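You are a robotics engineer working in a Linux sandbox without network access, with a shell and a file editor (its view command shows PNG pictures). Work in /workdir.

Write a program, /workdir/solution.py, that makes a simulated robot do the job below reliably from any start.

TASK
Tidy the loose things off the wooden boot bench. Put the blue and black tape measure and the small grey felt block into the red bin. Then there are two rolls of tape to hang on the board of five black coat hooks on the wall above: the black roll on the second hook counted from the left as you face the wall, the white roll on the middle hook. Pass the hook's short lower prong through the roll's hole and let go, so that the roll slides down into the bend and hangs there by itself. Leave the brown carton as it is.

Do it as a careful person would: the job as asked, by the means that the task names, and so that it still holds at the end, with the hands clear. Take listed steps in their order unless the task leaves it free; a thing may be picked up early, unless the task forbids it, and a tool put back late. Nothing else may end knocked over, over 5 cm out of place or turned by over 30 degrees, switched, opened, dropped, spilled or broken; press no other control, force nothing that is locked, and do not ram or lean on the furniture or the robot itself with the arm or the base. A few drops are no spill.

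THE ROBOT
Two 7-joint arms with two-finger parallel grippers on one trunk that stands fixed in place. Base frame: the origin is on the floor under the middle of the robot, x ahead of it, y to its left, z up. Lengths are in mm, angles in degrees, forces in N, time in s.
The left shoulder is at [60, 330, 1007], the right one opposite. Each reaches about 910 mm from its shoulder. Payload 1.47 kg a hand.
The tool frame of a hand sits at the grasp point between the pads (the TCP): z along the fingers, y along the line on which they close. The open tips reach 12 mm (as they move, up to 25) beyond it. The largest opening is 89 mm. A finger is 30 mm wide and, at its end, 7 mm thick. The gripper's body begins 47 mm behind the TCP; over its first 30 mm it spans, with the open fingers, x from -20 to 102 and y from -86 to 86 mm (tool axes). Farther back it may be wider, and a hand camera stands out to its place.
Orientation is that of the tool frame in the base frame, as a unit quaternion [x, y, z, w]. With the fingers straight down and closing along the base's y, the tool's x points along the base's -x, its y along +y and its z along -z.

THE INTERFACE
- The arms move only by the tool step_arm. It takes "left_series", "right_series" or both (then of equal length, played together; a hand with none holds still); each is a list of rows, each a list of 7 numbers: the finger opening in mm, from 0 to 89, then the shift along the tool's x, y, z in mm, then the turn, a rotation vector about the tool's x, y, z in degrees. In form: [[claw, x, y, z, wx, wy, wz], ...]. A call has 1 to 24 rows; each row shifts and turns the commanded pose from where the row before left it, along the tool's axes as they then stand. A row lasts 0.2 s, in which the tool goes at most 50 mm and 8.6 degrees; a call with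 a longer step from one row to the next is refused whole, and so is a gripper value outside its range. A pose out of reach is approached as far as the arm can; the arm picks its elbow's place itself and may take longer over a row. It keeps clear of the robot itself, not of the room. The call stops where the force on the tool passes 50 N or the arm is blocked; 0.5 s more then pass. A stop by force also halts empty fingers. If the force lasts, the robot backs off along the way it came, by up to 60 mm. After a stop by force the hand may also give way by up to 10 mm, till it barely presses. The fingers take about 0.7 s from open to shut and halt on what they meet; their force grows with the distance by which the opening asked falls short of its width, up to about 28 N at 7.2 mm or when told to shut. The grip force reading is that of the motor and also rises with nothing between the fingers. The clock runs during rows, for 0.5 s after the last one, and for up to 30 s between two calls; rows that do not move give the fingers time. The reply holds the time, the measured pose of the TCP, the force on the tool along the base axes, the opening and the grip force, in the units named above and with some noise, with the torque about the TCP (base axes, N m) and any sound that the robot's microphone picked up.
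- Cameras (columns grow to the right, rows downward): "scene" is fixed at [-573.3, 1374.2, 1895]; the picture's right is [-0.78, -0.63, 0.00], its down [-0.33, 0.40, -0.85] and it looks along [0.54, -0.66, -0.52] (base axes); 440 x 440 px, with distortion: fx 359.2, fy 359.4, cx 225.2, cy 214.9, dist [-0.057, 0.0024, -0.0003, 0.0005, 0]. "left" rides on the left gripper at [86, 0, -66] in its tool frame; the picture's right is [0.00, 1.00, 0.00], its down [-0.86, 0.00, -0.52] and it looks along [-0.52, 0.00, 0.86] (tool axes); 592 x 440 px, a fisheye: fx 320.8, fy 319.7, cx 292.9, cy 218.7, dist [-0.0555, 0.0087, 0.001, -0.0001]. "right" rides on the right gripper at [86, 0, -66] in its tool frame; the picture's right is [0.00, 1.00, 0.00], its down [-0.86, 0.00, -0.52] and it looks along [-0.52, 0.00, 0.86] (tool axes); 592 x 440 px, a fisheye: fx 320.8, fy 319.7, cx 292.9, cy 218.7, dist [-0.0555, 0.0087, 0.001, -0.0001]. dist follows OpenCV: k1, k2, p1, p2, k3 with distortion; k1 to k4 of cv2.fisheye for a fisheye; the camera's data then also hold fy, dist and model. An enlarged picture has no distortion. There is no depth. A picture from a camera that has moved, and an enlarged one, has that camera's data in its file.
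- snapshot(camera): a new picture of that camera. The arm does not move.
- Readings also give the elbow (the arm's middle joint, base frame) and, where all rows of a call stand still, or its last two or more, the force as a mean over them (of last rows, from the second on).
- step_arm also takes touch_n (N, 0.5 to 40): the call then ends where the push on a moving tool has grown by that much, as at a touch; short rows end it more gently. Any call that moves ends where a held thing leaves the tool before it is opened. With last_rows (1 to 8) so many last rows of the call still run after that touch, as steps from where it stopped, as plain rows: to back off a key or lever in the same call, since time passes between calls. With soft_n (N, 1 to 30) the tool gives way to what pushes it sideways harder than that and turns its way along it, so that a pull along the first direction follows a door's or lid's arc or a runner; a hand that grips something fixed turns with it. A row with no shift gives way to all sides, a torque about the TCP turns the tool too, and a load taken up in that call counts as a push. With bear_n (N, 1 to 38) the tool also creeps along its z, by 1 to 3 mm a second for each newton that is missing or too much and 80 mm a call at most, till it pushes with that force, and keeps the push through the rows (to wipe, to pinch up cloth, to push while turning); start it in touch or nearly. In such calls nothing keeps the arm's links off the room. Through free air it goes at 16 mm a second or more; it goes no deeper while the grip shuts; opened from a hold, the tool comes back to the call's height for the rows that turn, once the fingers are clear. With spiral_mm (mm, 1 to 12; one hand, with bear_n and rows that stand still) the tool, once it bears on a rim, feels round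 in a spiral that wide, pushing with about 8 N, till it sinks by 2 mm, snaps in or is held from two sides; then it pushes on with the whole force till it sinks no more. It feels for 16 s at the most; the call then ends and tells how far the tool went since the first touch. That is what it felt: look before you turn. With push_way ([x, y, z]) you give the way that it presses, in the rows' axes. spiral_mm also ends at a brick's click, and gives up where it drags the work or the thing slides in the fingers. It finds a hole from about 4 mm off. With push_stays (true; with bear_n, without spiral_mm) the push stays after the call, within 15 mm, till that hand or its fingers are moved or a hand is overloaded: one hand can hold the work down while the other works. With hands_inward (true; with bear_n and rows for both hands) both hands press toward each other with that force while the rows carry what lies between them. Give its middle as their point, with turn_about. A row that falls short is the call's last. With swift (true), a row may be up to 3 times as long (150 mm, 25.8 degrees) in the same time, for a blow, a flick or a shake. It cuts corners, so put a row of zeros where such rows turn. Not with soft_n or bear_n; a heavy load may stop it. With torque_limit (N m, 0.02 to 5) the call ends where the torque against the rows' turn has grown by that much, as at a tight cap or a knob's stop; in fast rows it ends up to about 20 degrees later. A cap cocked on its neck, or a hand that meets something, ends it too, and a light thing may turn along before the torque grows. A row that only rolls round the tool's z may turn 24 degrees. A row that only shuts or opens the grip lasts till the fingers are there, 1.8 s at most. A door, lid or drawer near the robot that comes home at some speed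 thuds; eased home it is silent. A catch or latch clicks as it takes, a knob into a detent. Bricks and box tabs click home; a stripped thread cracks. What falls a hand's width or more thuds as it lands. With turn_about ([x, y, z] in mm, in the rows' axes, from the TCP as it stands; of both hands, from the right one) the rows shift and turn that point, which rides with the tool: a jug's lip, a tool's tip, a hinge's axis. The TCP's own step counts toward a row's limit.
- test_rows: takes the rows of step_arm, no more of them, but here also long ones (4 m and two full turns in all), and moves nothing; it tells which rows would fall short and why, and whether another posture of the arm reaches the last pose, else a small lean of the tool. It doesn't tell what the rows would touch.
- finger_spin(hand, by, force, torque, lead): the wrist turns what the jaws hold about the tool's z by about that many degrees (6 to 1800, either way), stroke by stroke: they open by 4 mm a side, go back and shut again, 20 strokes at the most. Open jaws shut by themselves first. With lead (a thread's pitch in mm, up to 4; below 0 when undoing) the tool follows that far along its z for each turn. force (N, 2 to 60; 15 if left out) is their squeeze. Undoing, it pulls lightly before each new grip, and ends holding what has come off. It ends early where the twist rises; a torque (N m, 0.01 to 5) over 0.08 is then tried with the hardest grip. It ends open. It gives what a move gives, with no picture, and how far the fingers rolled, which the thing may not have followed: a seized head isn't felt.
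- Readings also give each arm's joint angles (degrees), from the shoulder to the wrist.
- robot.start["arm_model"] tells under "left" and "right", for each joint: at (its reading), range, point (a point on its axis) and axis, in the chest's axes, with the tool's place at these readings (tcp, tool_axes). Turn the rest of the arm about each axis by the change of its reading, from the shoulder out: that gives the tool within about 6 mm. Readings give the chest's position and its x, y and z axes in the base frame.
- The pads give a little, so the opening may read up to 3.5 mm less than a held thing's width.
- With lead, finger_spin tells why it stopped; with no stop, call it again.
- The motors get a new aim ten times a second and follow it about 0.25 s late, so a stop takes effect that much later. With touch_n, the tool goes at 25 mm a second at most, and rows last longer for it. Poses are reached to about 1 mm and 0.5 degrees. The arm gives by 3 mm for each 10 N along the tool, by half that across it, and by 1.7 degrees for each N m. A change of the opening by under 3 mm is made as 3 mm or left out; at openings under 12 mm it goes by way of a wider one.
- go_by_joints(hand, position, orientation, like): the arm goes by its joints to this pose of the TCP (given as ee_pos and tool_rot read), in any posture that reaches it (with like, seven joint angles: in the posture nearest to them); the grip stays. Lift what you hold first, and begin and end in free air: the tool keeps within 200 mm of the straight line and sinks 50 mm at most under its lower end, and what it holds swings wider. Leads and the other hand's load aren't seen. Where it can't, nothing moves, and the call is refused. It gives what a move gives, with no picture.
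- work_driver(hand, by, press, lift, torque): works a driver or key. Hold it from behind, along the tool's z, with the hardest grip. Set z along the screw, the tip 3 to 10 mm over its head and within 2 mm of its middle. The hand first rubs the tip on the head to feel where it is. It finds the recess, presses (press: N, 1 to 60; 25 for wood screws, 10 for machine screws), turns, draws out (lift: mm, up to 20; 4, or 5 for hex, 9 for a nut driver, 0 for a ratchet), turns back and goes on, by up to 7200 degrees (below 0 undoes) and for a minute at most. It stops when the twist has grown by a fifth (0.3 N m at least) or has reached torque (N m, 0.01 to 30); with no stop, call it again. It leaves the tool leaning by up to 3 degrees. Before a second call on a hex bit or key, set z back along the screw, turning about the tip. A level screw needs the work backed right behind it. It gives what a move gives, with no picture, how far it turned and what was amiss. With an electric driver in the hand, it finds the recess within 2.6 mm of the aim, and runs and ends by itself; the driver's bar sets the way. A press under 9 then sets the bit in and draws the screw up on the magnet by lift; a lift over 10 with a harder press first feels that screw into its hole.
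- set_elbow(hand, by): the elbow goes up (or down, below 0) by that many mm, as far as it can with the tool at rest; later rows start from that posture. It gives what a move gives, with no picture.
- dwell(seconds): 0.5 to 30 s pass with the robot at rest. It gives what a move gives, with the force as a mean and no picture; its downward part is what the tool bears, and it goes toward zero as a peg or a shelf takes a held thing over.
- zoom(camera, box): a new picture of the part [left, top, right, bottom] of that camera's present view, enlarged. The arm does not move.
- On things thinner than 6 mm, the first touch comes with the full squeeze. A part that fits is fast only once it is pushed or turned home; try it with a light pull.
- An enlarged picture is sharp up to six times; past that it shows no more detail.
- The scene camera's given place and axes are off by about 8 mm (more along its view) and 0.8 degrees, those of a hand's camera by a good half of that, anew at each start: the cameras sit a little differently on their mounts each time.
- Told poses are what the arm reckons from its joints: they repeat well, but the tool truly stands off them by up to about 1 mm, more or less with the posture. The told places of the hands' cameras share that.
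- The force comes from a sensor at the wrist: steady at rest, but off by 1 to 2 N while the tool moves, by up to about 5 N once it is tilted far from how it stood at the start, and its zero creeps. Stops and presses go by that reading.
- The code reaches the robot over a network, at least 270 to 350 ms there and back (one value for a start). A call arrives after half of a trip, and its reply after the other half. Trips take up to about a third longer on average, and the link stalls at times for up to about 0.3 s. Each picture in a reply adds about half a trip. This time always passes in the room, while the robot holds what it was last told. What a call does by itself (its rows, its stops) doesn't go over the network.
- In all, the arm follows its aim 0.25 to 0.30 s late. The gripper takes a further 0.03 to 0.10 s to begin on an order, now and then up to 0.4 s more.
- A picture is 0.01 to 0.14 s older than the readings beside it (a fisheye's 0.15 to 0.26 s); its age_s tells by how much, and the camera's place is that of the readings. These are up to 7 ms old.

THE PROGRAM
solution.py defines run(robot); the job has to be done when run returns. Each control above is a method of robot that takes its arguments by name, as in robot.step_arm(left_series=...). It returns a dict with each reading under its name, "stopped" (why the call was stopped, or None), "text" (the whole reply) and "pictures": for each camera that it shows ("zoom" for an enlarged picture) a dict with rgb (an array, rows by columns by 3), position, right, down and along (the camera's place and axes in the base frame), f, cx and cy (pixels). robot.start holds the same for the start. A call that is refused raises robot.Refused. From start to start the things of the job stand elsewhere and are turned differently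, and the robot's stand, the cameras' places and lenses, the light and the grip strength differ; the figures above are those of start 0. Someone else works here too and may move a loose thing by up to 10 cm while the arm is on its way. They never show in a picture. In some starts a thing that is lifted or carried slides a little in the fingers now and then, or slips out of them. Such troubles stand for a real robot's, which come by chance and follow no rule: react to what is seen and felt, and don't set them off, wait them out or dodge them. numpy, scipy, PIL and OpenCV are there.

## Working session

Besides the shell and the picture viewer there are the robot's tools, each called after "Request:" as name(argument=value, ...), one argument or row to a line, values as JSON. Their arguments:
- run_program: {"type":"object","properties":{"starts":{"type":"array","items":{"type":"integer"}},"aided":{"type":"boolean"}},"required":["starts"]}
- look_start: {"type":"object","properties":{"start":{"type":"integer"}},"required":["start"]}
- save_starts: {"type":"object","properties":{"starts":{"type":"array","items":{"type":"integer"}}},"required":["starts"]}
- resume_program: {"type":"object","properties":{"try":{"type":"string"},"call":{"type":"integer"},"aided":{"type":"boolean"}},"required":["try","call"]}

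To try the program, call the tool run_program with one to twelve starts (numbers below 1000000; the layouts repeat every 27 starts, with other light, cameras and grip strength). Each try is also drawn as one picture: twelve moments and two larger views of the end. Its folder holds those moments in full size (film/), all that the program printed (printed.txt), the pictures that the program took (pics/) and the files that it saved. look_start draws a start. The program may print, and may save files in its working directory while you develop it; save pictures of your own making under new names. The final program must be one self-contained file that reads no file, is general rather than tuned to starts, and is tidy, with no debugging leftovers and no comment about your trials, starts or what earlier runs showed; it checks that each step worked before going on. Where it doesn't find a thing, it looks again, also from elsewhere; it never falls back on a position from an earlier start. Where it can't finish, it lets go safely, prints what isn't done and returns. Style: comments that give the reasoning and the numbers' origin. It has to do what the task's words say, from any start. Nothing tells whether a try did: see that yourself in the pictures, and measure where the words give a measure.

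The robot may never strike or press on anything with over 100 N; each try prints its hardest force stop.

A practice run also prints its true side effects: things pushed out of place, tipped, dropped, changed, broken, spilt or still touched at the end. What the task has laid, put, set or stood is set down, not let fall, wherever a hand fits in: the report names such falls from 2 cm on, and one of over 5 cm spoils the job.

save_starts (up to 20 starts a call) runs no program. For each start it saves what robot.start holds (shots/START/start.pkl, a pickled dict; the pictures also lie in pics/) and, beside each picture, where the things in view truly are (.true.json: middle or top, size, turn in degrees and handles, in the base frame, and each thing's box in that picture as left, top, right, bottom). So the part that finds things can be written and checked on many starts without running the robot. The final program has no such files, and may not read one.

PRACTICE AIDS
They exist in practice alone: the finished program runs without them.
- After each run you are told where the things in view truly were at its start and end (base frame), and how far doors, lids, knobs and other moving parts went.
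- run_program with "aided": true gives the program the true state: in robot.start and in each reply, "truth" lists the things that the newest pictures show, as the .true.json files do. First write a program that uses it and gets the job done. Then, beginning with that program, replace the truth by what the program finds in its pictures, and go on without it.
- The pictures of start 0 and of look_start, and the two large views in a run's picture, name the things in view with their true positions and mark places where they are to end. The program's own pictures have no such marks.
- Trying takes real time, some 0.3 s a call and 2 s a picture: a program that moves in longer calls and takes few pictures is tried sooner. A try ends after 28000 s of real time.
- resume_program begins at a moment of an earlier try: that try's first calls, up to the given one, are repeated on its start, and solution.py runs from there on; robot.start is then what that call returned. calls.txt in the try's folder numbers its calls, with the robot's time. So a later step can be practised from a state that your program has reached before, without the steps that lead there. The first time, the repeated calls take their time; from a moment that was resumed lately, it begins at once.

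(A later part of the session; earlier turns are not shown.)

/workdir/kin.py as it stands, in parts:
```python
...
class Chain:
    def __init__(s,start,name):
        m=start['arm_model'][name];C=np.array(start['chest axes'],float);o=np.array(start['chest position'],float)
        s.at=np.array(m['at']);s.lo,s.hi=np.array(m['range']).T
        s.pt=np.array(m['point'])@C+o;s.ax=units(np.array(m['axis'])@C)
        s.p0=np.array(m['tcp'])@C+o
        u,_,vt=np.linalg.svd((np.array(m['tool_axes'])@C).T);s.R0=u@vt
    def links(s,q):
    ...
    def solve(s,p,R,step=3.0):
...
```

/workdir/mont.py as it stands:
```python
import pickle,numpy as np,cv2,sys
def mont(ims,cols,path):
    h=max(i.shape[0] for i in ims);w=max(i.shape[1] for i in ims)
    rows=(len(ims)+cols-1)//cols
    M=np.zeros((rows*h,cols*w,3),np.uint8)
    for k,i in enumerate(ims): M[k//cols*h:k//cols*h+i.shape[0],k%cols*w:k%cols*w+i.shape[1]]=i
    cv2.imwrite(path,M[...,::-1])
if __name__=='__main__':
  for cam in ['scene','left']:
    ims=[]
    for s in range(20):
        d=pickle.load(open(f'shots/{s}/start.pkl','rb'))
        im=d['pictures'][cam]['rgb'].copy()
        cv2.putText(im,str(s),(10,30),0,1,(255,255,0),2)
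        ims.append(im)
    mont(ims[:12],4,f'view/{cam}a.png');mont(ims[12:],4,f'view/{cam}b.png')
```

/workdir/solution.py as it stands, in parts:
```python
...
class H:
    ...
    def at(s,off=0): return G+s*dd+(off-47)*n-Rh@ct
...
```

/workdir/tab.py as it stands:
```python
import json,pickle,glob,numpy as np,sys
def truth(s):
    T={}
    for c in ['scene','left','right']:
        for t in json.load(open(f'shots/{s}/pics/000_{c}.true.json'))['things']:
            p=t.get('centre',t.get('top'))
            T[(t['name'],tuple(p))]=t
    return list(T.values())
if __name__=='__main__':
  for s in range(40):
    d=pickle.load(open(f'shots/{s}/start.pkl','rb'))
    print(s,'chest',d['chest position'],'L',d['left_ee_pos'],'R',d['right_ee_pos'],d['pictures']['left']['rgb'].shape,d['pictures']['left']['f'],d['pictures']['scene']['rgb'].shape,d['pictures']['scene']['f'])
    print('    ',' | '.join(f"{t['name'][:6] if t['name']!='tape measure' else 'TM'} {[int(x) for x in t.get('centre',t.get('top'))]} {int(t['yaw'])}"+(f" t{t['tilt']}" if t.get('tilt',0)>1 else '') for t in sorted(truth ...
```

View /workdir/view/a.png

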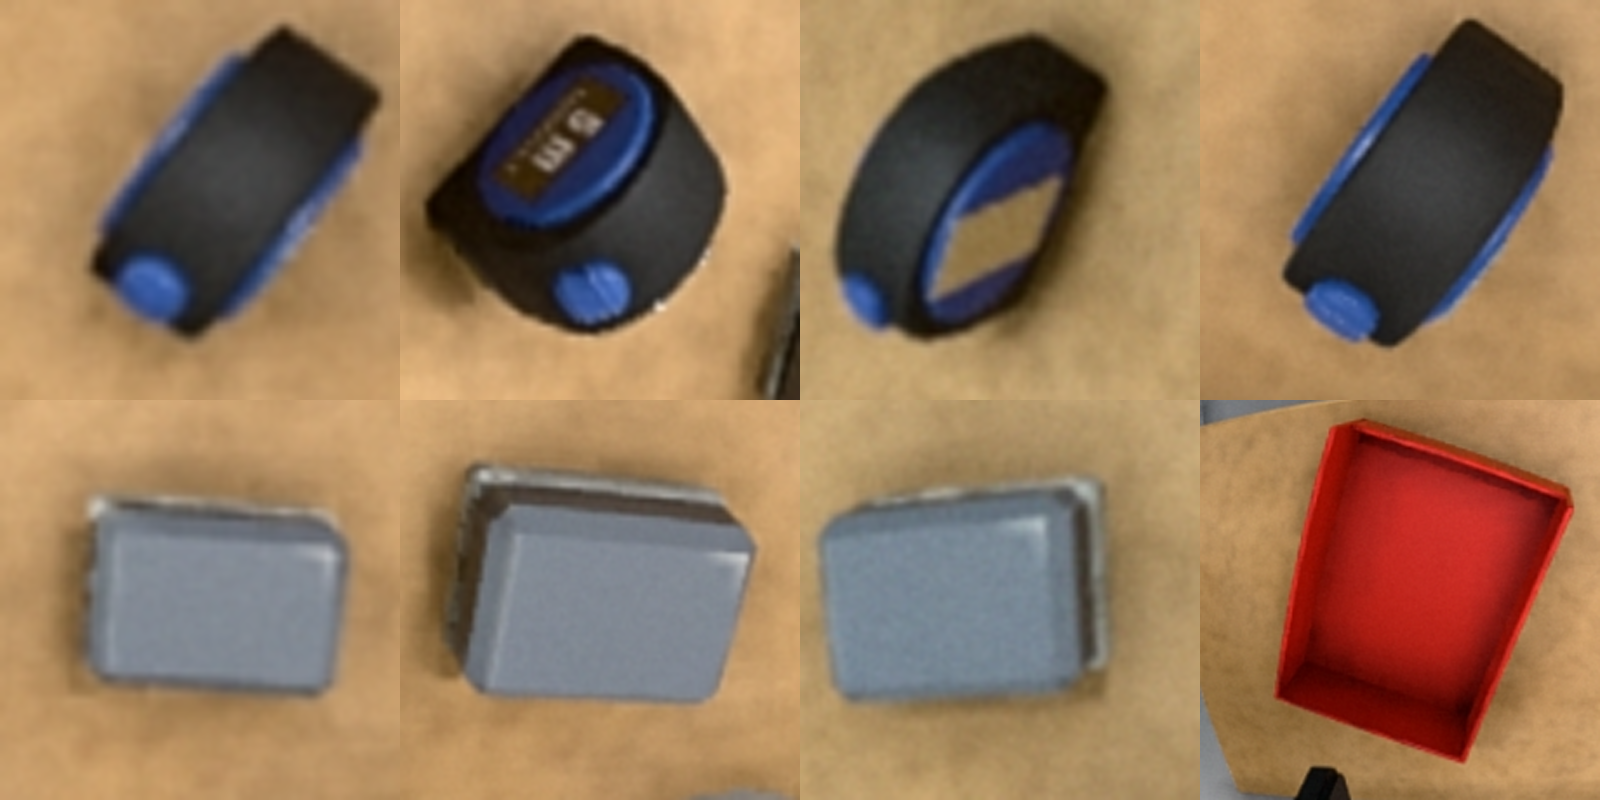

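```bash
mkdir -p /workdir/parts && cd /workdir/parts && cat > a_geometry.py <<'E'
"""Tidy the boot bench: tape measure and felt block into the red bin, two rolls of tape onto their hooks.

Everything is found in the pictures of the two hand cameras, by fitting outlines of the known shapes.
Grasps and ways are chosen by testing a model of the hand against what has been found.
Lengths are in mm, angles in degrees, forces in N. A pose is a 4 x 4 matrix in the base frame.
"""
import itertools
from dataclasses import dataclass, field

import cv2
import numpy as np
from scipy.ndimage import gaussian_filter1d, map_coordinates
from scipy.spatial.transform import Rotation


class Setback(Exception):
    """A step did not work. The message says what was seen or felt."""


# ---------------------------------------------------------------------------------------------- geometry
# Most of these helpers also take stacks of their arguments.

X, Y, Z = np.eye(3)
DOWN = np.diag([1.0, -1.0, -1.0, 1.0])  # a tool with the fingers straight down and the camera toward +x


def dot(a, b):
    return (a * b).sum(-1)


def norm(v):
    return np.linalg.norm(v, axis=-1)


def unit(v):
    return v / (norm(v)[..., None] + 1e-12)


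def ramp(value, zero, one):
    """A soft threshold: 0 at `zero`, 1 at `one`."""
    return np.clip((value - zero) / (one - zero), 0, 1)


def turn(axis, degrees):
    """The 3 x 3 rotation about a unit axis."""
    k = np.cross(np.eye(3), axis)
    angle = np.radians(np.asarray(degrees, float))[..., None, None]
    return np.eye(3) + np.sin(angle) * k + (1 - np.cos(angle)) * (k @ k)


def frame(axes, origin):
    pose = np.zeros(np.broadcast_shapes(np.shape(axes)[:-2], np.shape(origin)[:-1]) + (4, 4))
    pose[..., :3, :3], pose[..., :3, 3], pose[..., 3, 3] = axes, origin, 1
    return pose


def shift(x=0.0, y=0.0, z=0.0):
    return frame(np.eye(3), np.stack(np.broadcast_arrays(x, y, z), -1))


def spin(axis, degrees):
    return frame(turn(axis, degrees), np.zeros(3))


def twist(step):
    """The pose for three shifts and a rotation vector."""
    step = np.asarray(step, float)
    return frame(Rotation.from_rotvec(step[..., 3:], degrees=True).as_matrix(), step[..., :3])


def step_between(start, goal):
    """The shifts and the rotation vector, in the axes of `start`, that lead to `goal`."""
    change = inverse(start) @ goal
    return np.r_[origin(change), Rotation.from_matrix(change[:3, :3]).as_rotvec(degrees=True)]


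def angle_between(a, b):
    return np.degrees(np.arccos(np.clip((dot(a[..., :3, :3], b[..., :3, :3]).sum(-1) - 1) / 2, -1, 1)))


def inverse(pose):
    return np.linalg.inv(pose)


def origin(pose):
    return pose[..., :3, 3]


def carry(pose, points):
    """Points of a frame, told in that frame's parent."""
    moved = np.atleast_2d(points) @ np.swapaxes(pose[..., :3, :3], -1, -2) + origin(pose)[..., None, :]
    return moved if np.ndim(points) > 1 else moved[..., 0, :]


def glide(start, goal, mm, degrees):
    """Poses from `start` (left out) straight to `goal`, at most so far apart."""
    step = step_between(start, goal)
    count = int(np.ceil(max(norm(step[:3]) / mm, norm(step[3:]) / degrees, 1)))
    return start @ twist(np.arange(1, count + 1)[:, None] / count * step)


def grid(*axes):
    """All combinations of the given values, one flat array for each axis."""
    return [values.ravel() for values in np.meshgrid(*axes, indexing="ij")]


def box(xs, ys, zs):
    return np.array(list(itertools.product(xs, ys, zs)), float)


def circle(radius, z, count=48):
    angle = np.linspace(0, 2 * np.pi, count, endpoint=False)
    return np.c_[radius * np.cos(angle), radius * np.sin(angle), np.full(count, z)]


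def wire(corners, spacing):
    """Points along the twelve edges of a six-sided solid whose corners are ordered as in `box`."""
    edges = [(corners[i], corners[i | bit]) for i in range(8) for bit in (1, 2, 4) if not i & bit]
    return np.unique(np.vstack([np.linspace(a, b, 2 + int(norm(b - a) / spacing)) for a, b in edges]), axis=0)


# ---------------------------------------------------------------------------------------------- the hand
# Sizes in the tool frame. They agree with the robot's description; the rest is measured on the gripper.

WIDE_OPEN = 89.0
CAMERA = np.array([86.0, 0.0, -66.0])


def tip_reach(opening):
    """How far the tips stand beyond the TCP: the fingers swing on 50 mm links, furthest out at 20 mm open."""
    return np.sqrt(50 ** 2 - (opening / 2 - 10) ** 2) - 25


def finger_parts(opening):
    """Point sets of the tip, the finger and the two links on either side."""
    pad, tip = opening / 2, tip_reach(opening)
    elbow_y, elbow_z = 54 + 0.36 * opening, -35 - 0.35 * opening
    sections = [((pad, tip - 45), (pad + 15, tip - 45), (elbow_y - 25, elbow_z - 5), (elbow_y, elbow_z)),
                ((elbow_y - 25, elbow_z - 5), (elbow_y, elbow_z), (45, elbow_z - 25), (54, elbow_z - 25))]
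    parts = [wire(box((-16, 16), (pad, pad + 7), (tip - 10, tip)), 7),
             wire(box((-16, 16), (pad, pad + 15), (tip - 45, tip - 10)), 9),
             *(wire(np.array([(x, y, z) for x in (-15, 15) for y, z in section]), 12) for section in sections)]
    return [part * (1, side, 1) for part in parts for side in (-1, 1)]


PALM = wire(box((-25, 25), (-52, 52), (-47, -75)), 14)
HAND_BACK = np.vstack([wire(box((-38, 38), (-52, 52), (-110, -150)), 25),
                       wire(box((-58, -38), (-20, 20), (-83, -120)), 25),    # the small box opposite the camera
                       wire(box((78, 112), (-14, 14), (-61, -98)), 14),      # the camera
                       np.linspace((78, 0, -98), (38, 0, -127), 4),          # its stalk
                       circle(45, -180, 12), circle(55, -230, 12), circle(55, -290, 12)])  # the wrist


def hand_points(*openings):
    return np.vstack([PALM, HAND_BACK, *(part for opening in openings for part in finger_parts(opening))])


# ---------------------------------------------------------------------------------------------- the arm

def rotate(rotation, vectors):
    return (rotation @ vectors[..., None])[..., 0]


def angle_about(axis, a, b):
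    return np.degrees(np.arctan2(dot(axis, np.cross(a, b)), dot(a, b) - dot(axis, a) * dot(axis, b)))


def triad(a, b):
    a, c = unit(a), unit(np.cross(a, b))
    return np.stack([a, np.cross(c, a), c], -1)


def two_cones(a, cos_a, b, cos_b):
    """The two unit vectors with these cosines to a and b; NaN where there are none."""
    ab = dot(a, b)
    det = 1 - ab * ab + 1e-12
    flat = ((cos_a - cos_b * ab) / det)[..., None] * a + ((cos_b - cos_a * ab) / det)[..., None] * b
    aside = np.sqrt((1 - dot(flat, flat)) / det)[..., None] * np.cross(a, b)
    return np.stack([flat + aside, flat - aside])


class Linkage:
    """Inverse kinematics from the arm model that the robot tells. It sorts out poses before the robot is asked."""

    def __init__(self, start, side):
        model, chest = start["arm_model"][side], frame(np.transpose(start["chest axes"]), start["chest position"])
        self.at = np.array(model["at"])
        self.low, self.high = np.transpose(model["range"])
        self.point = carry(chest, model["point"])
        self.axis = unit(np.array(model["axis"]) @ chest[:3, :3].T)
        self.tool = chest @ frame(Rotation.from_matrix(np.transpose(model["tool_axes"])).as_matrix(), model["tcp"])
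        self.shoulder = self.point[1]

    @np.errstate(invalid="ignore")
    def postures(self, pose, margin):
        """Sets of joint angles for a pose, all at least `margin` from their stops.

        The last joint is sampled. That fixes the wrist's centre, its distance from the shoulder fixes the
        elbow, and the other joints follow from the angles between neighbouring axes.
        """
        axis, point = self.axis, self.point
        d7 = np.arange(self.low[6] + margin + 1, self.high[6] - margin, 3.0) - self.at[6]
        moved = pose @ inverse(self.tool)
        hand = moved[:3, :3] @ turn(axis[6], -d7)
        wrist = carry(moved, point[6]) + hand @ (point[4] - point[6]) - self.shoulder
        upper, fore = (v - axis[3] * (v @ axis[3]) for v in (self.shoulder - point[3], point[4] - point[3]))
        bend = angle_about(axis[3], upper, fore)
        cosine = (upper @ upper + fore @ fore - dot(wrist, wrist)) / (2 * norm(upper) * norm(fore))
        d4 = np.sign(bend) * np.degrees(np.arccos(cosine)) - bend
        elbow = turn(axis[3], d4)
        bent_wrist, bent_axis = point[3] + elbow @ (point[4] - point[3]) - self.shoulder, elbow @ axis[4]
        forearm = two_cones(unit(wrist), dot(unit(bent_wrist), bent_axis), hand @ axis[5], np.zeros(len(d7)))
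        arm = triad(np.broadcast_to(wrist, forearm.shape), forearm) @ np.swapaxes(triad(bent_wrist, bent_axis), -1, -2)
        rest = np.swapaxes(arm @ elbow, -1, -2) @ hand
        d5 = angle_about(axis[4], axis[5], rest @ axis[5])
        d6 = angle_about(axis[5], axis[4], turn(axis[4], -d5) @ rest @ axis[4])
        third = arm @ axis[2]
        raised = two_cones(axis[0], third @ axis[0], axis[1], np.full(third.shape[:-1], axis[1] @ axis[2]))
        d1, d2 = angle_about(axis[0], raised, third), angle_about(axis[1], axis[2], raised)
        d3 = angle_about(axis[2], axis[1], turn(axis[1], -d2) @ turn(axis[0], -d1) @ arm @ axis[1])
        angles = np.stack(np.broadcast_arrays(d1, d2, d3, d4, d5, d6, d7), -1).reshape(-1, 7) + self.at
        middle = (self.low + self.high) / 2
        angles = (angles - middle + 180) % 360 - 180 + middle
        return angles[((angles > self.low + margin) & (angles < self.high - margin)).all(1)]
E
cd /workdir && python - <<'E'
exec(open('parts/a_geometry.py').read())
import pickle,time,kin
d=pickle.load(open('shots/1/start.pkl','rb'))
L=Linkage(d,'left');c=kin.Chain(d,'left')
T=frame(Rotation.from_quat(d['left_tool_rot']).as_matrix(),d['left_ee_pos'])
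t=time.time();Q=L.postures(T,5);print(time.time()-t,len(Q),Q[np.abs(Q-d['left_joint angles']).sum(1).argmin()],d['left_joint angles'])
print(np.abs(c.pose(Q)[0]-origin(T)).max(),len(hand_points(50)))
for T in [shift(590,293,490)@spin(Y,-30)@DOWN,shift(620,283,1505)@spin(Y,-88)@DOWN,shift(770,433,1505)@spin(Y,-88)@DOWN]:
    Q=L.postures(T,5);print(len(Q));print(Q[::max(1,len(Q)//12)].round())
E
```

```text
0.0014047622680664062 141 [  88.27018961  -51.85312749  -32.55350501   96.88907585  -31.42171747
  125.56204161 -133.        ] [87.1, -51.3, -32.6, 97.0, -30.9, 125.1, -133.8]
0.02323759403799386 440
245
[[ 140. -111. -119.   96.   31.  -58.  -97.]
 [ 169.  -82. -158.  104.   24.  -39.  -37.]
 [-141.  -93.  137.  102.  -30.  -44.   77.]
 [-148.  -78.  158.   92.  157.   17. -124.]
 [-109. -107.  127.  101.  148.   41.  -64.]
 [ 156.  -77. -157.   95. -150.   22.  125.]
 [ -25.   91.   39.  101.   32.  -46.  -64.]
 [   4.   79.    3.  107.    8.  -36.   -4.]
 [  30.   86.  -31.  104.  -23.  -39.   56.]
 [  20.   74.  -13.   90.  168.   13. -148.]
 [  54.   90.  -41.   97.  147.   29.  -88.]
 [ -46.   90.   42.   99. -147.   35.   95.]
 [  -6.   73.    8.   91. -161.   15.  155.]]
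103
[[ -82.  -36.   55.   87.   72.   31.  -37.]
 [ -48.  -18.   43.   92.   26.   14.  -13.]
 [ -12.  -13.   14.   93.   -8.   12.   11.]
 [  44.  -15.  -33.   90.  -44.   18.   35.]
 [-126.  -71.   31.   88.  124.   76.  -31.]
 [-164.  -84.    5.   92.  163.   98.   -7.]
 [ 145.  -73.  -28.   90. -141.   89.   32.]
 [ 104.   31. -124.   87.   63.   26.  -34.]
 [ 136.   17. -139.   92.   21.   13.  -10.]
 [-159.   13.  165.   91.  -30.   14.   26.]
 [ -84.   36.  127.   86.  -88.   43.   50.]
 [  29.   82. -167.   91.  150.   94.  -16.]
 [ -35.   73.  152.   90. -141.   89.   32.]]
48
[[-166.  -34.  123.   39.   71.   36.  -34.]
 [ 152.  -28. -146.   44.   -9.   23.   -7.]
 [ 142.  -35. -119.   42.  -39.   28.    5.]
 [-164.  -53.   63.   40.  127.   56.  -31.]
 [ 163.  -68.  -10.   43. -157.   66.   -1.]
 [ 146.  -58.  -50.   39. -115.   52.   11.]
 [  -3.   26.  -12.   42.   33.   26.  -25.]
 [ -21.   26.   21.   44.    4.   23.  -13.]
 [ -33.   31.   47.   43.  -23.   25.   -1.]
 [ -40.   42.   83.   39.  -65.   34.   11.]
 [  11.   61. -137.   42.  147.   63.  -25.]
 [ -21.   67.  163.   43. -149.   64.    2.]]
```

```bash
cd /workdir/parts && python - <<'E'
s=open('a_geometry.py').read()
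i=s.index('# ---------------------------------------------------------------------------------------------- the arm')
open('../linkage_old.py','w').write(s[i:])
open('a_geometry.py','w').write(s[:i].rstrip()+'\n')
E
cat > b_things.py <<'E'


# ---------------------------------------------------------------------------------------------- the things
# Only sizes are given here, as measured on the furniture and the things. Every place is found in pictures.

BENCH_TOP, BENCH_DEPTH, BENCH_GAP = 460.0, 360.0, 10.0  # the gap lies between the bench and the wall
BIN_FLOOR = 7.0
ROLL_OUT, ROLL_IN, ROLL_WIDTH = 56.0, 38.0, 40.0
ROLL_CORE = 39.5  # the brown core reaches this radius


@dataclass
class Shape:
    """One way in which a thing can rest. The origin is the middle of its underside."""
    size: tuple
    hull: np.ndarray     # points around the part that has the thing's colour
    corner: float = 0.0  # radius of the footprint's corners
    wall: float = 0.0    # thickness of the walls, where a hand may go in between them

    def corners(self):
        return box((-0.5, 0.5), (-0.5, 0.5), (0, 1)) * self.size

    def points(self):
        return self.hull if self.corner else wire(self.corners(), 12)


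@dataclass
class Thing:
    name: str
    colour: str
    shapes: list
    shape: Shape = None
    pose: np.ndarray = None

    def distance(self, points):
        """Signed distance of points from the thing, taken as a prism that goes on downward."""
        shape, local = self.shape, carry(inverse(self.pose), points)
        over = np.abs(local[..., :2]) - np.array(shape.size[:2]) / 2 + shape.corner
        aside = norm(np.maximum(over, 0)) + np.minimum(over.max(-1), 0) - shape.corner
        if shape.wall:
            aside = np.abs(aside + shape.wall / 2) - shape.wall / 2
        above = local[..., 2] - shape.size[2]
        return np.where((aside > 0) & (above > 0), np.hypot(aside, above), np.maximum(aside, above))

    def covers(self, point):
        return (np.abs(carry(inverse(self.pose), point)[:2]) < np.array(self.shape.size[:2]) / 2).all()


def tape_measure_shapes():
    """A round case with a flat foot and a blue disc on either side: upright, or on its side after a fall."""
    case = np.vstack([circle(33.5, -14, 24), circle(33.5, 14, 24), box((-35, 35), (-33.5,), (-14, 14)),
                      circle(24, -16, 12), circle(24, 16, 12)])
    return [Shape((72, 32, 67), carry(shift(z=33.5) @ spin(X, 90), case)), Shape((72, 67, 32), case + 16 * Z)]


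def block_shapes():
    """A chamfered grey top on a pale sole: upright, or on a long side after a fall."""
    top = np.vstack([box((-33.5, 33.5), (-23.5, 23.5), (8.5, 13.5)), box((-30, 30), (-20, 20), (17.5,))])
    side = box((-33.5, 33.5), (-17.5, 17.5), (42, 48))
    return [Shape((70, 50, 35), top + 17.5 * Z), Shape((70, 35, 50), side)]


ROLL = Shape((2 * ROLL_OUT, 2 * ROLL_OUT, ROLL_WIDTH), np.vstack([circle(ROLL_OUT, 0), circle(ROLL_OUT, ROLL_WIDTH)]),
             corner=ROLL_OUT)
BIN = Shape((150, 200, 60), box((-75, 75), (-100, 100), (0, 60)), wall=4.0)

# The rack's frame has the axes of the wall (x toward it, y to the left) and its origin in the ball at the tip of
# the middle hook's lower prong. The prongs are rods of 8 mm; their centre lines are given as (x, z).
HOOK_PITCH = 140.0
LOWER_PRONG = np.array([(37.7, -4), (25.7, -19), (15.7, -23), (4.7, -17), (0, 0)])
UPPER_PRONG = np.array([(37.7, 24), (15.7, 21), (2.7, 32), (-23.3, 61)])
BOARD_FACE, WALL_FACE = 40.7, 60.7


def hook_pose(rack, number):
    """The frame of a hook, counted from 1 at the left."""
    return rack @ shift(y=(3 - number) * HOOK_PITCH)


@dataclass
class Room:
    """What is known so far. The wall's frame lies in the wall at the height of the bench's top."""
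    wall: np.ndarray = None
    rack: np.ndarray = None
    things: list = field(default_factory=list)

    def clearance(self, points, ignore=None):
        """The least distance from the wall, the bench and the things, for each stack of points."""
        local = carry(inverse(self.wall), points)
        # Higher than 750 mm over the bench, 100 mm more are kept free for the hooks and what hangs on them.
        room = np.minimum(-local[..., 0] - 100 * (local[..., 2] > 750), local[..., 2])
        for thing in self.things:
            if thing is not ignore and thing.pose is not None:
                room = np.minimum(room, thing.distance(points))
        return room.min(-1)
E
cat > c_vision.py <<'E'


# ---------------------------------------------------------------------------------------------- pictures

def sample(image, pixels, outside=0.0):
    return map_coordinates(image, [pixels[..., 1], pixels[..., 0]], order=1, cval=outside)


class View:
    """A picture of a hand camera, with what is needed to measure in it."""

    def __init__(self, picture, mount, cast):
        self.lens = picture
        self.pose = frame(np.c_[picture["right"], picture["down"], picture["along"]], picture["position"]) @ mount
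        self.eye, self.from_base = origin(self.pose), inverse(self.pose)
        rgb = cv2.GaussianBlur(picture["rgb"].astype(np.float32), (0, 0), 0.7)
        self.red, self.green, self.blue = np.moveaxis(rgb / cast.astype(np.float32), -1, 0)
        rows, columns = np.indices(self.red.shape)
        self.hidden = np.hypot(columns - picture["cx"], rows - picture["cy"]) > picture["f"]  # the dark corners
        # Ratios of colours don't depend on the light. The offset of 10 keeps the grain of black things out.
        self.warmth = np.log((self.red + 10) / (self.blue + 10))    # 0 for grey, about 0.65 for the bench
        self.redness = np.log((self.red + 10) / (self.green + 10))  # about 0.25 for the bench, over 1 for the bin
        self.wood = (ramp(self.warmth, 0.3, 0.5) * ramp(self.redness, 0.6, 0.45)
                     * ramp(self.warmth - 2 * self.redness, -0.1, 0.05) * ramp(self.green, 35, 50))

    def project(self, points):
        """Pixels of points in the base frame, by the fisheye model of OpenCV."""
        lens, local = self.lens, carry(self.from_base, points)
        radius = norm(local[..., :2]) + 1e-9
        angle = np.minimum(np.arctan2(radius, local[..., 2]), 1.5)
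        scale = angle * np.polyval([*lens["dist"][3::-1], 1], angle ** 2) / radius
        return local[..., :2] * scale[..., None] * (lens["f"], lens["fy"]) + (lens["cx"], lens["cy"])

    def region(self, points, grow=0, convex=True):
        """The mask of the pixels that some points enclose, grown by so many pixels."""
        corners = np.round(self.project(points) * 16).astype(np.int32)
        mask = cv2.fillPoly(np.zeros(self.red.shape, np.uint8), [cv2.convexHull(corners) if convex else corners], 1,
                            shift=4)
        return cv2.dilate(mask, np.ones((2 * grow + 1,) * 2, np.uint8)) > 0

    def pixels_per_mm(self, point):
        return self.lens["f"] / norm(point - self.eye)

    def paint(self, colour):
        """How surely each pixel has a colour, from 0 to 1. Brightness is told as a share of the bench's."""
        lit = self.green[(self.wood > 0.9) & ~self.hidden]
        level = self.green / (np.median(lit) if len(lit) > 500 else np.median(self.green) / 1.3)
        plain = ramp(self.warmth, 0.45, 0.2)
        if colour == "red":
            return ramp(self.redness, 0.55, 0.95)
        if colour == "blue":
            return ramp(self.warmth, -0.3, -0.6)
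        if colour == "white":
            return ramp(self.warmth, 0.55, 0.3) * ramp(level, 0.95, 1.2)
        if colour == "grey":
            return plain * ramp(level, 0.35, 0.55) * ramp(level, 1.25, 1.05) * ramp(self.warmth, -0.6, -0.4)
        black = np.maximum(plain * ramp(level, 0.7, 0.5), ramp(level, 0.35, 0.2) * ramp(self.redness, 0.6, 0.4))
        return black if colour == "black" else np.maximum(black, self.paint("blue"))


# An outline is an array of triples of points: one on an edge, one a little further along the edge, and one on
# that side of the edge where the image that is searched is brighter.

def stroke(start, end, inward, count):
    start, end = np.array(start, float), np.array(end, float)
    points = start + (np.arange(count)[:, None] + 0.5) / count * (end - start)
    return np.stack([points, points + 0.1 * unit(end - start), points + inward], 1)


def hoop(radius, z, inward):
    """The outline of a circle. The bright side lies at a radius that is larger by `inward`."""
    points = circle(radius, z, 72)
    return np.stack([points, carry(spin(Z, 0.1), points), circle(radius + inward, z, 72)], 1)


def silhouette(hull, eye):
    """The outline of a convex solid as seen from a point, in order round it."""
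    middle = hull.mean(0)
    sight = unit(middle - eye)
    across = unit(np.cross(sight, (0.36, 0.48, 0.8)))  # any direction across the line of sight will do
    flat = (hull - eye) @ np.c_[across, np.cross(sight, across)] / ((hull - eye) @ sight)[:, None]
    order = cv2.convexHull(flat.astype(np.float32), returnPoints=False).ravel()
    order = np.r_[order, order[0]]
    length = np.r_[0, np.cumsum(norm(np.diff(flat[order], axis=0)))]
    places = np.linspace(0, length[-1], 72, endpoint=False)
    points, further = (np.stack([np.interp(at, length, axis) for axis in hull[order].T], 1)
                       for at in (places, places + 1e-4 * length[-1]))
    return np.stack([points, further, points + 0.05 * (middle - points)], 1)


def find_edges(view, image, outline, reach):
    """For each point of an outline in the base frame, the steepest fall of the image within `reach` pixels.

    Returns where it is, the outward normal, and the size of the fall: 0 where the place is hidden.
    """
    pixels, further, inside = np.moveaxis(view.project(outline), 1, 0)
    normal = unit((further - pixels)[:, ::-1] * (1, -1))
    normal *= np.sign(dot(pixels - inside, normal))[:, None]
    offsets = np.arange(-reach - 2, reach + 2.1, 0.5)
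    probes = pixels[:, None] + offsets[:, None] * normal[:, None]
    fall = -gaussian_filter1d(sample(image, probes), 1.6, order=1, axis=1, mode="nearest")
    blocked = sample(view.hidden.view(np.uint8), probes, outside=1)
    fall[cv2.dilate(blocked, np.ones((1, 9), np.uint8)) > 0] = 0
    best = 4 + (fall * (1 - 0.3 * np.abs(offsets) / reach))[:, 4:-4].argmax(1)  # of two edges, take the nearer
    before, peak, after = (fall[np.arange(len(best)), best + k] for k in (-1, 0, 1))
    offset = offsets[best] + 0.5 * np.clip(0.5 * (after - before) / np.maximum(2 * peak - before - after, 1e-6), -1, 1)
    return pixels + offset[:, None] * normal, normal, np.maximum(peak, 0) * 6  # a clean step of 1 gives about 1


def align(view, image, outline_from, start, spread, reaches, noise=0.7):
    """Move a model from the pose `start` till its outline lies on the edges of an image.

    outline_from(eye) gives the outline in the model's frame. `spread` tells how far off each of the three shifts
    and three turns may be, and `noise` how far off an edge may be, in pixels. The edges are sought anew for each
    of `reaches`. Returns the pose and the share of the outline that lies on an edge in the end.
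    """
    spread, state = np.asarray(spread, float), np.zeros(6)
    nudges = np.vstack([np.zeros(6), 1e-3 * np.eye(6)])
    for reach in reaches:
        pose = start @ twist(state * spread)
        outline = outline_from(carry(inverse(pose), view.eye))
        edges, normal, strength = find_edges(view, image, carry(pose, outline), reach)
        for _ in range(3):
            misses = dot(view.project(carry(start @ twist((state + nudges) * spread), outline[:, 0])) - edges, normal)
            miss, slope = misses[0], (misses[1:] - misses[0]) / 1e-3
            weight = ramp(strength, 0.1, 0.5) / (1 + (miss / (0.3 * reach)) ** 2) / noise ** 2  # forgives outliers
            state -= np.linalg.solve((slope * weight) @ slope.T + np.eye(6), (slope * weight) @ miss + state)
    return start @ twist(state * spread), np.mean((strength > 0.25) & (np.abs(miss) < 1.2))


def calibrate(picture, tool, opening, cast):
    """The small error of a hand camera's mount, as a pose in its own axes, from where it sees the open fingers."""
    view, pad = View(picture, np.eye(4), cast), opening / 2
    # The edges of a wide open finger against the background: the pad's end and far side, the tip's end and back.
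    edges = np.vstack([stroke((11, pad, 10.58), (-11, pad, 10.58), (0, -1, 1), 10),
                       stroke((-14.23, pad, 6.6), (-14.23, pad, -24.4), (-1, -1, 0), 14),
                       stroke((15.77, pad + 3, 9.69), (15.77, pad + 5.5, 9.69), (1, 0, 1), 5),
                       stroke((15.77, pad + 6.9, 7.7), (15.77, pad + 6.9, -0.3), (0, 1, 0), 7)])
    outline = carry(view.from_base @ tool, np.vstack([edges, edges * (1, -1, 1)]))
    image = np.minimum(view.red / 80, 2)
    # The mount can be off by more than a fingertip is thick, so a coarse search over shifts comes first.
    steps = np.arange(-12, 12.1, 1.5)
    starts = view.pose @ shift(*grid(steps, steps, 1.5 * steps))
    pixels, _, inside = np.moveaxis(view.project(carry(view.pose, outline)), 1, 0)
    moved, toward = view.project(carry(starts, outline[:, 0])), 4 * unit(inside - pixels)
    start = starts[(sample(image, moved + toward) - sample(image, moved - toward)).sum(1).argmax()]
    seen, support = align(view, image, lambda eye: outline, start, (4, 4, 6, 0.3, 0.3, 0.3), (7, 4, 3), noise=1.0)
    return inverse(seen) @ view.pose if support > 0.6 else np.eye(4)


# ---------------------------------------------------------------------------------------------- the bench

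def find_wall(views):
    """The wall's frame: it runs along the far side of the strip that holds the most wood."""
    points = np.c_[(*grid(np.arange(-400, 1300, 10.0), np.arange(-1300, 1300, 10.0), [BENCH_TOP]),)]
    wood = points[np.max([sample(view.wood * ~view.hidden, view.project(points)) for view in views], 0) > 0.5]
    if len(wood) < 1000:  # a fifth of the bench
        return None
    strip = np.r_[-np.ones(4), np.ones(round(BENCH_DEPTH / 10)), -np.ones(4)]
    fits = []
    for yaw in np.arange(-90, 90.1, 1.0):
        votes = np.correlate(np.histogram(wood @ turn(Z, yaw)[:, 0], np.arange(-200, 1600, 10))[0], strip)
        fits.append((votes.max(), yaw, -200 + 10 * (votes.argmax() + 4) + BENCH_DEPTH + BENCH_GAP))
    _, yaw, distance = max(fits)
    rough = spin(Z, yaw) @ shift(distance, 0, BENCH_TOP)
    return max((refit_wall(view, rough, 2.0) for view in views), key=lambda fit: fit[1])[0]


def refit_wall(view, wall, yaw_spread):
    """The wall's frame, fitted to the two long edges of the bench near the camera, and the fit's support."""
    near = carry(inverse(wall), view.eye)
    span, far = 1.2 * near[2], -BENCH_GAP
    outline = np.vstack([stroke((far, -span, 0), (far, span, 0), -X, 80),
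                         stroke((far - BENCH_DEPTH, -span, 0), (far - BENCH_DEPTH, span, 0), X, 20)])
    start = wall @ shift(y=near[1])
    reach = 15 * view.pixels_per_mm(origin(start))
    fit, support = align(view, view.wood, lambda eye: outline, start, (10, 0, 0, 0, 0, yaw_spread),
                         (max(reach, 5), 5, 3), noise=2.0)
    return (fit @ shift(y=-near[1]) if support > 0.2 else wall), support


def thing_outline(shape, eye):
    outline = silhouette(shape.hull, eye)
    return np.vstack([outline, hoop(ROLL_CORE, ROLL_WIDTH, 1)]) if shape is ROLL else outline


def match(view, paint, on_bench, shape, pose):
    """How well a shape in a pose explains the paint, up to 1, and the share of the shape that is in view."""
    rim = carry(pose, silhouette(shape.hull, carry(inverse(pose), view.eye))[:, 0])
    inside = view.region(rim, convex=False)
    around = view.region(rim, int(8 * view.pixels_per_mm(origin(pose))) + 1, convex=False) & ~inside & on_bench
    area = cv2.contourArea(view.project(rim).astype(np.float32))
    in_view = min((inside & ~view.hidden).sum() / max(area, 1), 1)
    if shape is ROLL:  # the sides of a roll take on the colour of the bench, so only its top is judged
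        hole = view.region(carry(pose, circle(ROLL_CORE, ROLL_WIDTH)))
        inside, around = view.region(carry(pose, circle(ROLL_OUT, ROLL_WIDTH))) & ~hole, around | hole
    inside, around = inside & ~view.hidden, around & ~view.hidden
    if inside.sum() < 20 or around.sum() < 20:
        return 0.0, 0.0
    return paint[inside].mean() - paint[around].mean(), in_view


def likely_places(view, votes, wall, shape):
    """Up to three places on the bench where the votes for a colour gather in a patch of a shape's size."""
    cell, (length, width, height) = 4.0, shape.size
    xs, ys = np.arange(-BENCH_DEPTH - 20, -10, cell), np.arange(-1200, 1200, cell)
    level = height if shape is ROLL else 0.7 * height
    plan = sample(votes, view.project(carry(wall, np.c_[(*grid(xs, ys, [level]),)]))).reshape(len(xs), len(ys))
    radius = cell * norm(np.moveaxis(np.indices((41, 41)) - 20, 0, -1))
    if shape is ROLL:
        pattern = 1.0 * ((radius > ROLL_CORE) & (radius < ROLL_OUT)) - 0.3 * (radius < ROLL_IN - 4)
    else:
        pattern = 1.0 * (radius < (length + width) / 4)
    response = cv2.filter2D(plan, -1, pattern / pattern.clip(0).sum(), borderType=cv2.BORDER_CONSTANT)
    for _ in range(3):
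        i, j = np.unravel_index(response.argmax(), response.shape)
        if response[i, j] < 0.1:
            return
        yield wall @ shift(xs[i], ys[j])
        response[np.hypot((xs - xs[i])[:, None], ys - ys[j]) < 0.4 * (length + width)] = 0


def locate(view, wall, thing, tray):
    """The shape and pose of a thing that rests on the bench or in the bin, or None if the view doesn't show it."""
    paint = view.paint(thing.colour).astype(np.float32)
    corners = np.array([(-BENCH_GAP, -1300), (-BENCH_GAP, 1300), (-BENCH_GAP - BENCH_DEPTH, 1300),
                        (-BENCH_GAP - BENCH_DEPTH, -1300), (-BENCH_GAP, -1300)])
    border = np.vstack([np.linspace((*a, 0), (*b, 0), 60) for a, b in zip(corners, corners[1:])])
    on_bench = view.region(carry(wall, border), convex=False)
    # The wall and the floor are white, grey or black too, so a colour counts only in front of the bench.
    votes = np.where(on_bench, 1.3 * paint - 0.3, 0.3 * (paint - 1)) * ~view.hidden
    guesses = [] if thing.pose is None else [(thing.shape, thing.pose, 0.03)]
    for shape in thing.shapes:
        yaws = [0] if shape is ROLL else range(0, 180, 30)
        doubt = 0.0 if shape is thing.shapes[0] else -0.06  # a thing is taken as fallen only if that fits clearly
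        guesses += [(shape, place @ spin(Z, yaw), doubt)
                    for place in likely_places(view, votes, wall, shape) for yaw in yaws]
    best, found = 0.55, None
    for shape, pose, bonus in guesses:
        in_tray = thing is not tray and tray.pose is not None and tray.covers(origin(pose))
        pose = shift(z=BENCH_TOP + BIN_FLOOR * in_tray - origin(pose)[2]) @ pose
        reach = np.clip(0.25 * shape.size[0] * view.pixels_per_mm(origin(pose)), 4, 40)
        pose, _ = align(view, paint, lambda eye: thing_outline(shape, eye), pose,
                        (20, 20, 0, 0, 0, 0 if shape is ROLL else 20), (reach, 0.6 * reach + 1, 0.3 * reach + 2, 3))
        score, in_view = match(view, paint, on_bench, shape, pose)
        if thing.colour == "blue and black" and view.paint("blue")[view.region(carry(pose, shape.hull))].sum() < 2:
            continue
        if in_view > (0.25 if bonus > 0 else 0.5) and score + bonus + 0.1 * (in_view - 1) > best:
            best, found = score + bonus + 0.1 * (in_view - 1), (shape, pose)
    return found
E
cd /workdir && cat > tv.py <<'E'
import pickle,time,sys
for f in ['a_geometry','b_things','c_vision']: exec(open(f'parts/{f}.py').read())
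from tab import truth
np.set_printoptions(precision=1,suppress=True,linewidth=200)
def toolpose(d,n): return frame(Rotation.from_quat(d[n+'_tool_rot']).as_matrix(),d[n+'_ee_pos'])
def mkview(p,tool,w,mount,cast):
    v=View(p,mount,cast)
    for part in [PALM,*finger_parts(w)]: v.hidden|=v.region(carry(tool,part),3)
    return v
def castof(p):
    c=np.median((p['rgb'][60:380,100:500].reshape(-1,3)+1.0)/(p['rgb'][60:380,100:500,1].reshape(-1,1)+1.0),0);return c
def things():
    return [Thing('bin','red',[BIN]),Thing('black','black',[ROLL]),Thing('white','white',[ROLL]),Thing('tm','blue and black',tape_measure_shapes()),Thing('block','grey',block_shapes())]
def truths(s):
    T=truth(s);h=[t for t in T if 'second' in t['name']][0];yaw=h['yaw']+90
    wall=spin(Z,yaw)@shift(np.array(h['top'])@turn(Z,yaw)[:,0]+55,0,460)
    rolls=sorted([t for t in T if t['name']=='tape roll'],key=lambda t:-carry(inverse(wall),t['centre'])[1])
    g=lambda n:[t for t in T if t['name']==n][0]
    return wall,dict(bin=g('parts bin'),black=rolls[0],white=rolls[1],tm=g('tape measure'),block=g('felt block'))
if __name__=='__main__':
  E={};W=[]
  for s in range(int(sys.argv[1]),int(sys.argv[2])):
    d=pickle.load(open(f'shots/{s}/start.pkl','rb'));t0=time.time();V=[]
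    for n in('left','right'):
        p=d['pictures'][n];tool=toolpose(d,n);w=d[n+'_gripper_width'];cast=castof(p)
        V.append(mkview(p,tool,w,calibrate(p,tool,w,cast),cast))
    wall=find_wall(V);tw,T=truths(s);e=step_between(tw,wall);W.append(e[[0,5]]);line=f'{s} wall {e[0]:.1f} {e[5]:.2f} |'
    for v in V:
        th=things()
        for t in th:
            r=locate(v,wall,t,th[0])
            if r is None: line+=f' {t.name}:-';continue
            t.shape,t.pose=r;dp=origin(t.pose)[:2]-T[t.name]['centre'][:2]
            dy=(np.degrees(np.arctan2(t.pose[1,0],t.pose[0,0]))-T[t.name]['yaw']+90)%180-90 if t.shape is not ROLL else 0
            E.setdefault(t.name,[]).append([*dp,dy])
            line+=f" {t.name}:{norm(dp):.0f}"+(f"/{dy:.0f}" if dy else '')+('F' if t.shape is not t.shapes[0] else '')
            if t.shape is ROLL: v.hidden|=v.region(carry(t.pose,ROLL.hull))
        line+=' |'
    print(line,round(time.time()-t0,1))
  print('wall',np.mean(W,0),np.std(W,0))
  for k,e in E.items(): e=np.array(e);print(k,len(e),np.median(e,0),1.48*np.median(np.abs(e-np.median(e,0)),0))
E
python tv.py 0 14
```

```text
0 wall 0.6 -0.16 | bin:10/0 black:8 white:9 tm:8/-0 block:10/-0 | bin:3/-1 black:- white:5 tm:- block:- | 1.5
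1 wall -1.9 0.06 | bin:11/1 black:12 white:10 tm:11/-5 block:- | bin:6/0 black:9 white:8 tm:6/-0 block:- | 1.5
2 wall 5.7 0.07 | bin:4/-1 black:4 white:1 tm:2/-7 block:- | bin:2/-0 black:2 white:3 tm:- block:- | 1.5
3 wall 12.5 -0.00 | bin:7/-1 black:5 white:7 tm:6/5 block:- | bin:6/-1 black:8 white:5 tm:- block:- | 1.4
4 wall -1.6 -0.13 | bin:7/-1 black:8 white:6 tm:5/2 block:- | bin:6/0 black:9 white:6 tm:- block:- | 1.4
5 wall 3.8 -0.00 | bin:8/1 black:5 white:5 tm:8/-2 block:- | bin:5/-0 black:7 white:3 tm:3/0 block:- | 1.5
6 wall 6.9 -0.12 | bin:2/-0 black:1 white:2 tm:1/3 block:- | bin:14/-0 black:13 white:9 tm:- block:- | 1.4
7 wall 1.8 -0.17 | bin:8/1 black:8 white:7 tm:8/3 block:- | bin:6/0 black:11 white:5 tm:6/7 block:- | 1.5
8 wall 3.0 -0.19 | bin:7/0 black:5 white:4 tm:5/-3 block:- | bin:9/0 black:14 white:11 tm:8/-5 block:- | 1.4
9 wall 10.1 -0.25 | bin:2/0 black:3 white:6 tm:3/4 block:- | bin:4/0 black:7 white:5 tm:- block:- | 1.5
10 wall -3.2 -0.11 | bin:10/1 black:12 white:9 tm:10/-3 block:- | bin:7/-0 black:8 white:6 tm:10/-50F block:- | 1.3
11 wall 1.2 0.08 | bin:4/2 black:6 white:1 tm:6/-15 block:- | bin:2/-0 black:3 white:3 tm:- block:- | 1.3
12 wall 4.3 0.02 | bin:3/1 black:5 white:6 tm:6/-2 block:7/-3 | bin:2/-0 black:- white:5 tm:- block:- | 1.4
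13 wall 3.9 0.22 | bin:3/2 black:6 white:2 tm:4/-14 block:- | bin:5/0 black:6 white:5 tm:- block:- | 1.4
wall [ 3.4 -0. ] [4.3 0.1]
bin 28 [-2.9 -2.9  0. ] [6.2 2.8 0.5]
black 26 [-4.5 -2.7  0. ] [4.7 3.7 0. ]
white 28 [-2.  -1.3  0. ] [5.7 3.  0. ]
tm 19 [-3.1 -0.9 -1.6] [4.2 4.4 4.9]
block 2 [-8.3 -0.8 -1.5] [2.6 1.2 2. ]
```

```bash
cd /workdir && cat > t.py <<'E'
from tv import *
from mont import mont
ims=[];st={}
for s in range(40):
    d=pickle.load(open(f'shots/{s}/start.pkl','rb'));tw,T=truths(s)
    for n in('left','right'):
        p=d['pictures'][n];tool=toolpose(d,n);w=d[n+'_gripper_width'];cast=castof(p);v=mkview(p,tool,w,calibrate(p,tool,w,cast),cast)
        lit=v.green[(v.wood>.9)&~v.hidden];L=np.median(lit)
        st.setdefault('wood',[]).append([L,np.median(v.warmth[(v.wood>.9)&~v.hidden]),np.median(v.redness[(v.wood>.9)&~v.hidden])])
        uv=v.project(np.array(T['block']['centre'])+[0,0,17])[None]
        if sample(v.green,uv)[0]>0: st.setdefault('block',[]).append([sample(v.green,uv)[0]/L,sample(v.warmth,uv)[0],sample(v.redness,uv)[0]])
        if s in(1,3,9) :
            ims+=[p['rgb'][30:250]]+[np.dstack([(255*v.paint(c)).astype(np.uint8) for c in cs])[30:250] for cs in[('white','grey','blue and black')]]+[np.dstack([(255*x).astype(np.uint8) for x in(v.paint('red'),v.wood,v.hidden)])[30:250]]
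mont(ims,3,'view/a.png')
np.set_printoptions(precision=2)
for k,x in st.items(): print(k);print(np.percentile(x,[0,5,50,95,100],axis=0).T)
E
python t.py
```

```text
wood
[[ 88.02  92.88 111.52 135.45 149.92]
 [  0.6    0.61   0.66   0.74   0.8 ]
 [  0.2    0.21   0.23   0.26   0.27]]
block
[[ 0.77  0.79  0.84  0.95  0.96]
 [-0.18 -0.17 -0.13 -0.1  -0.08]
 [-0.09 -0.09 -0.07 -0.05 -0.03]]
```

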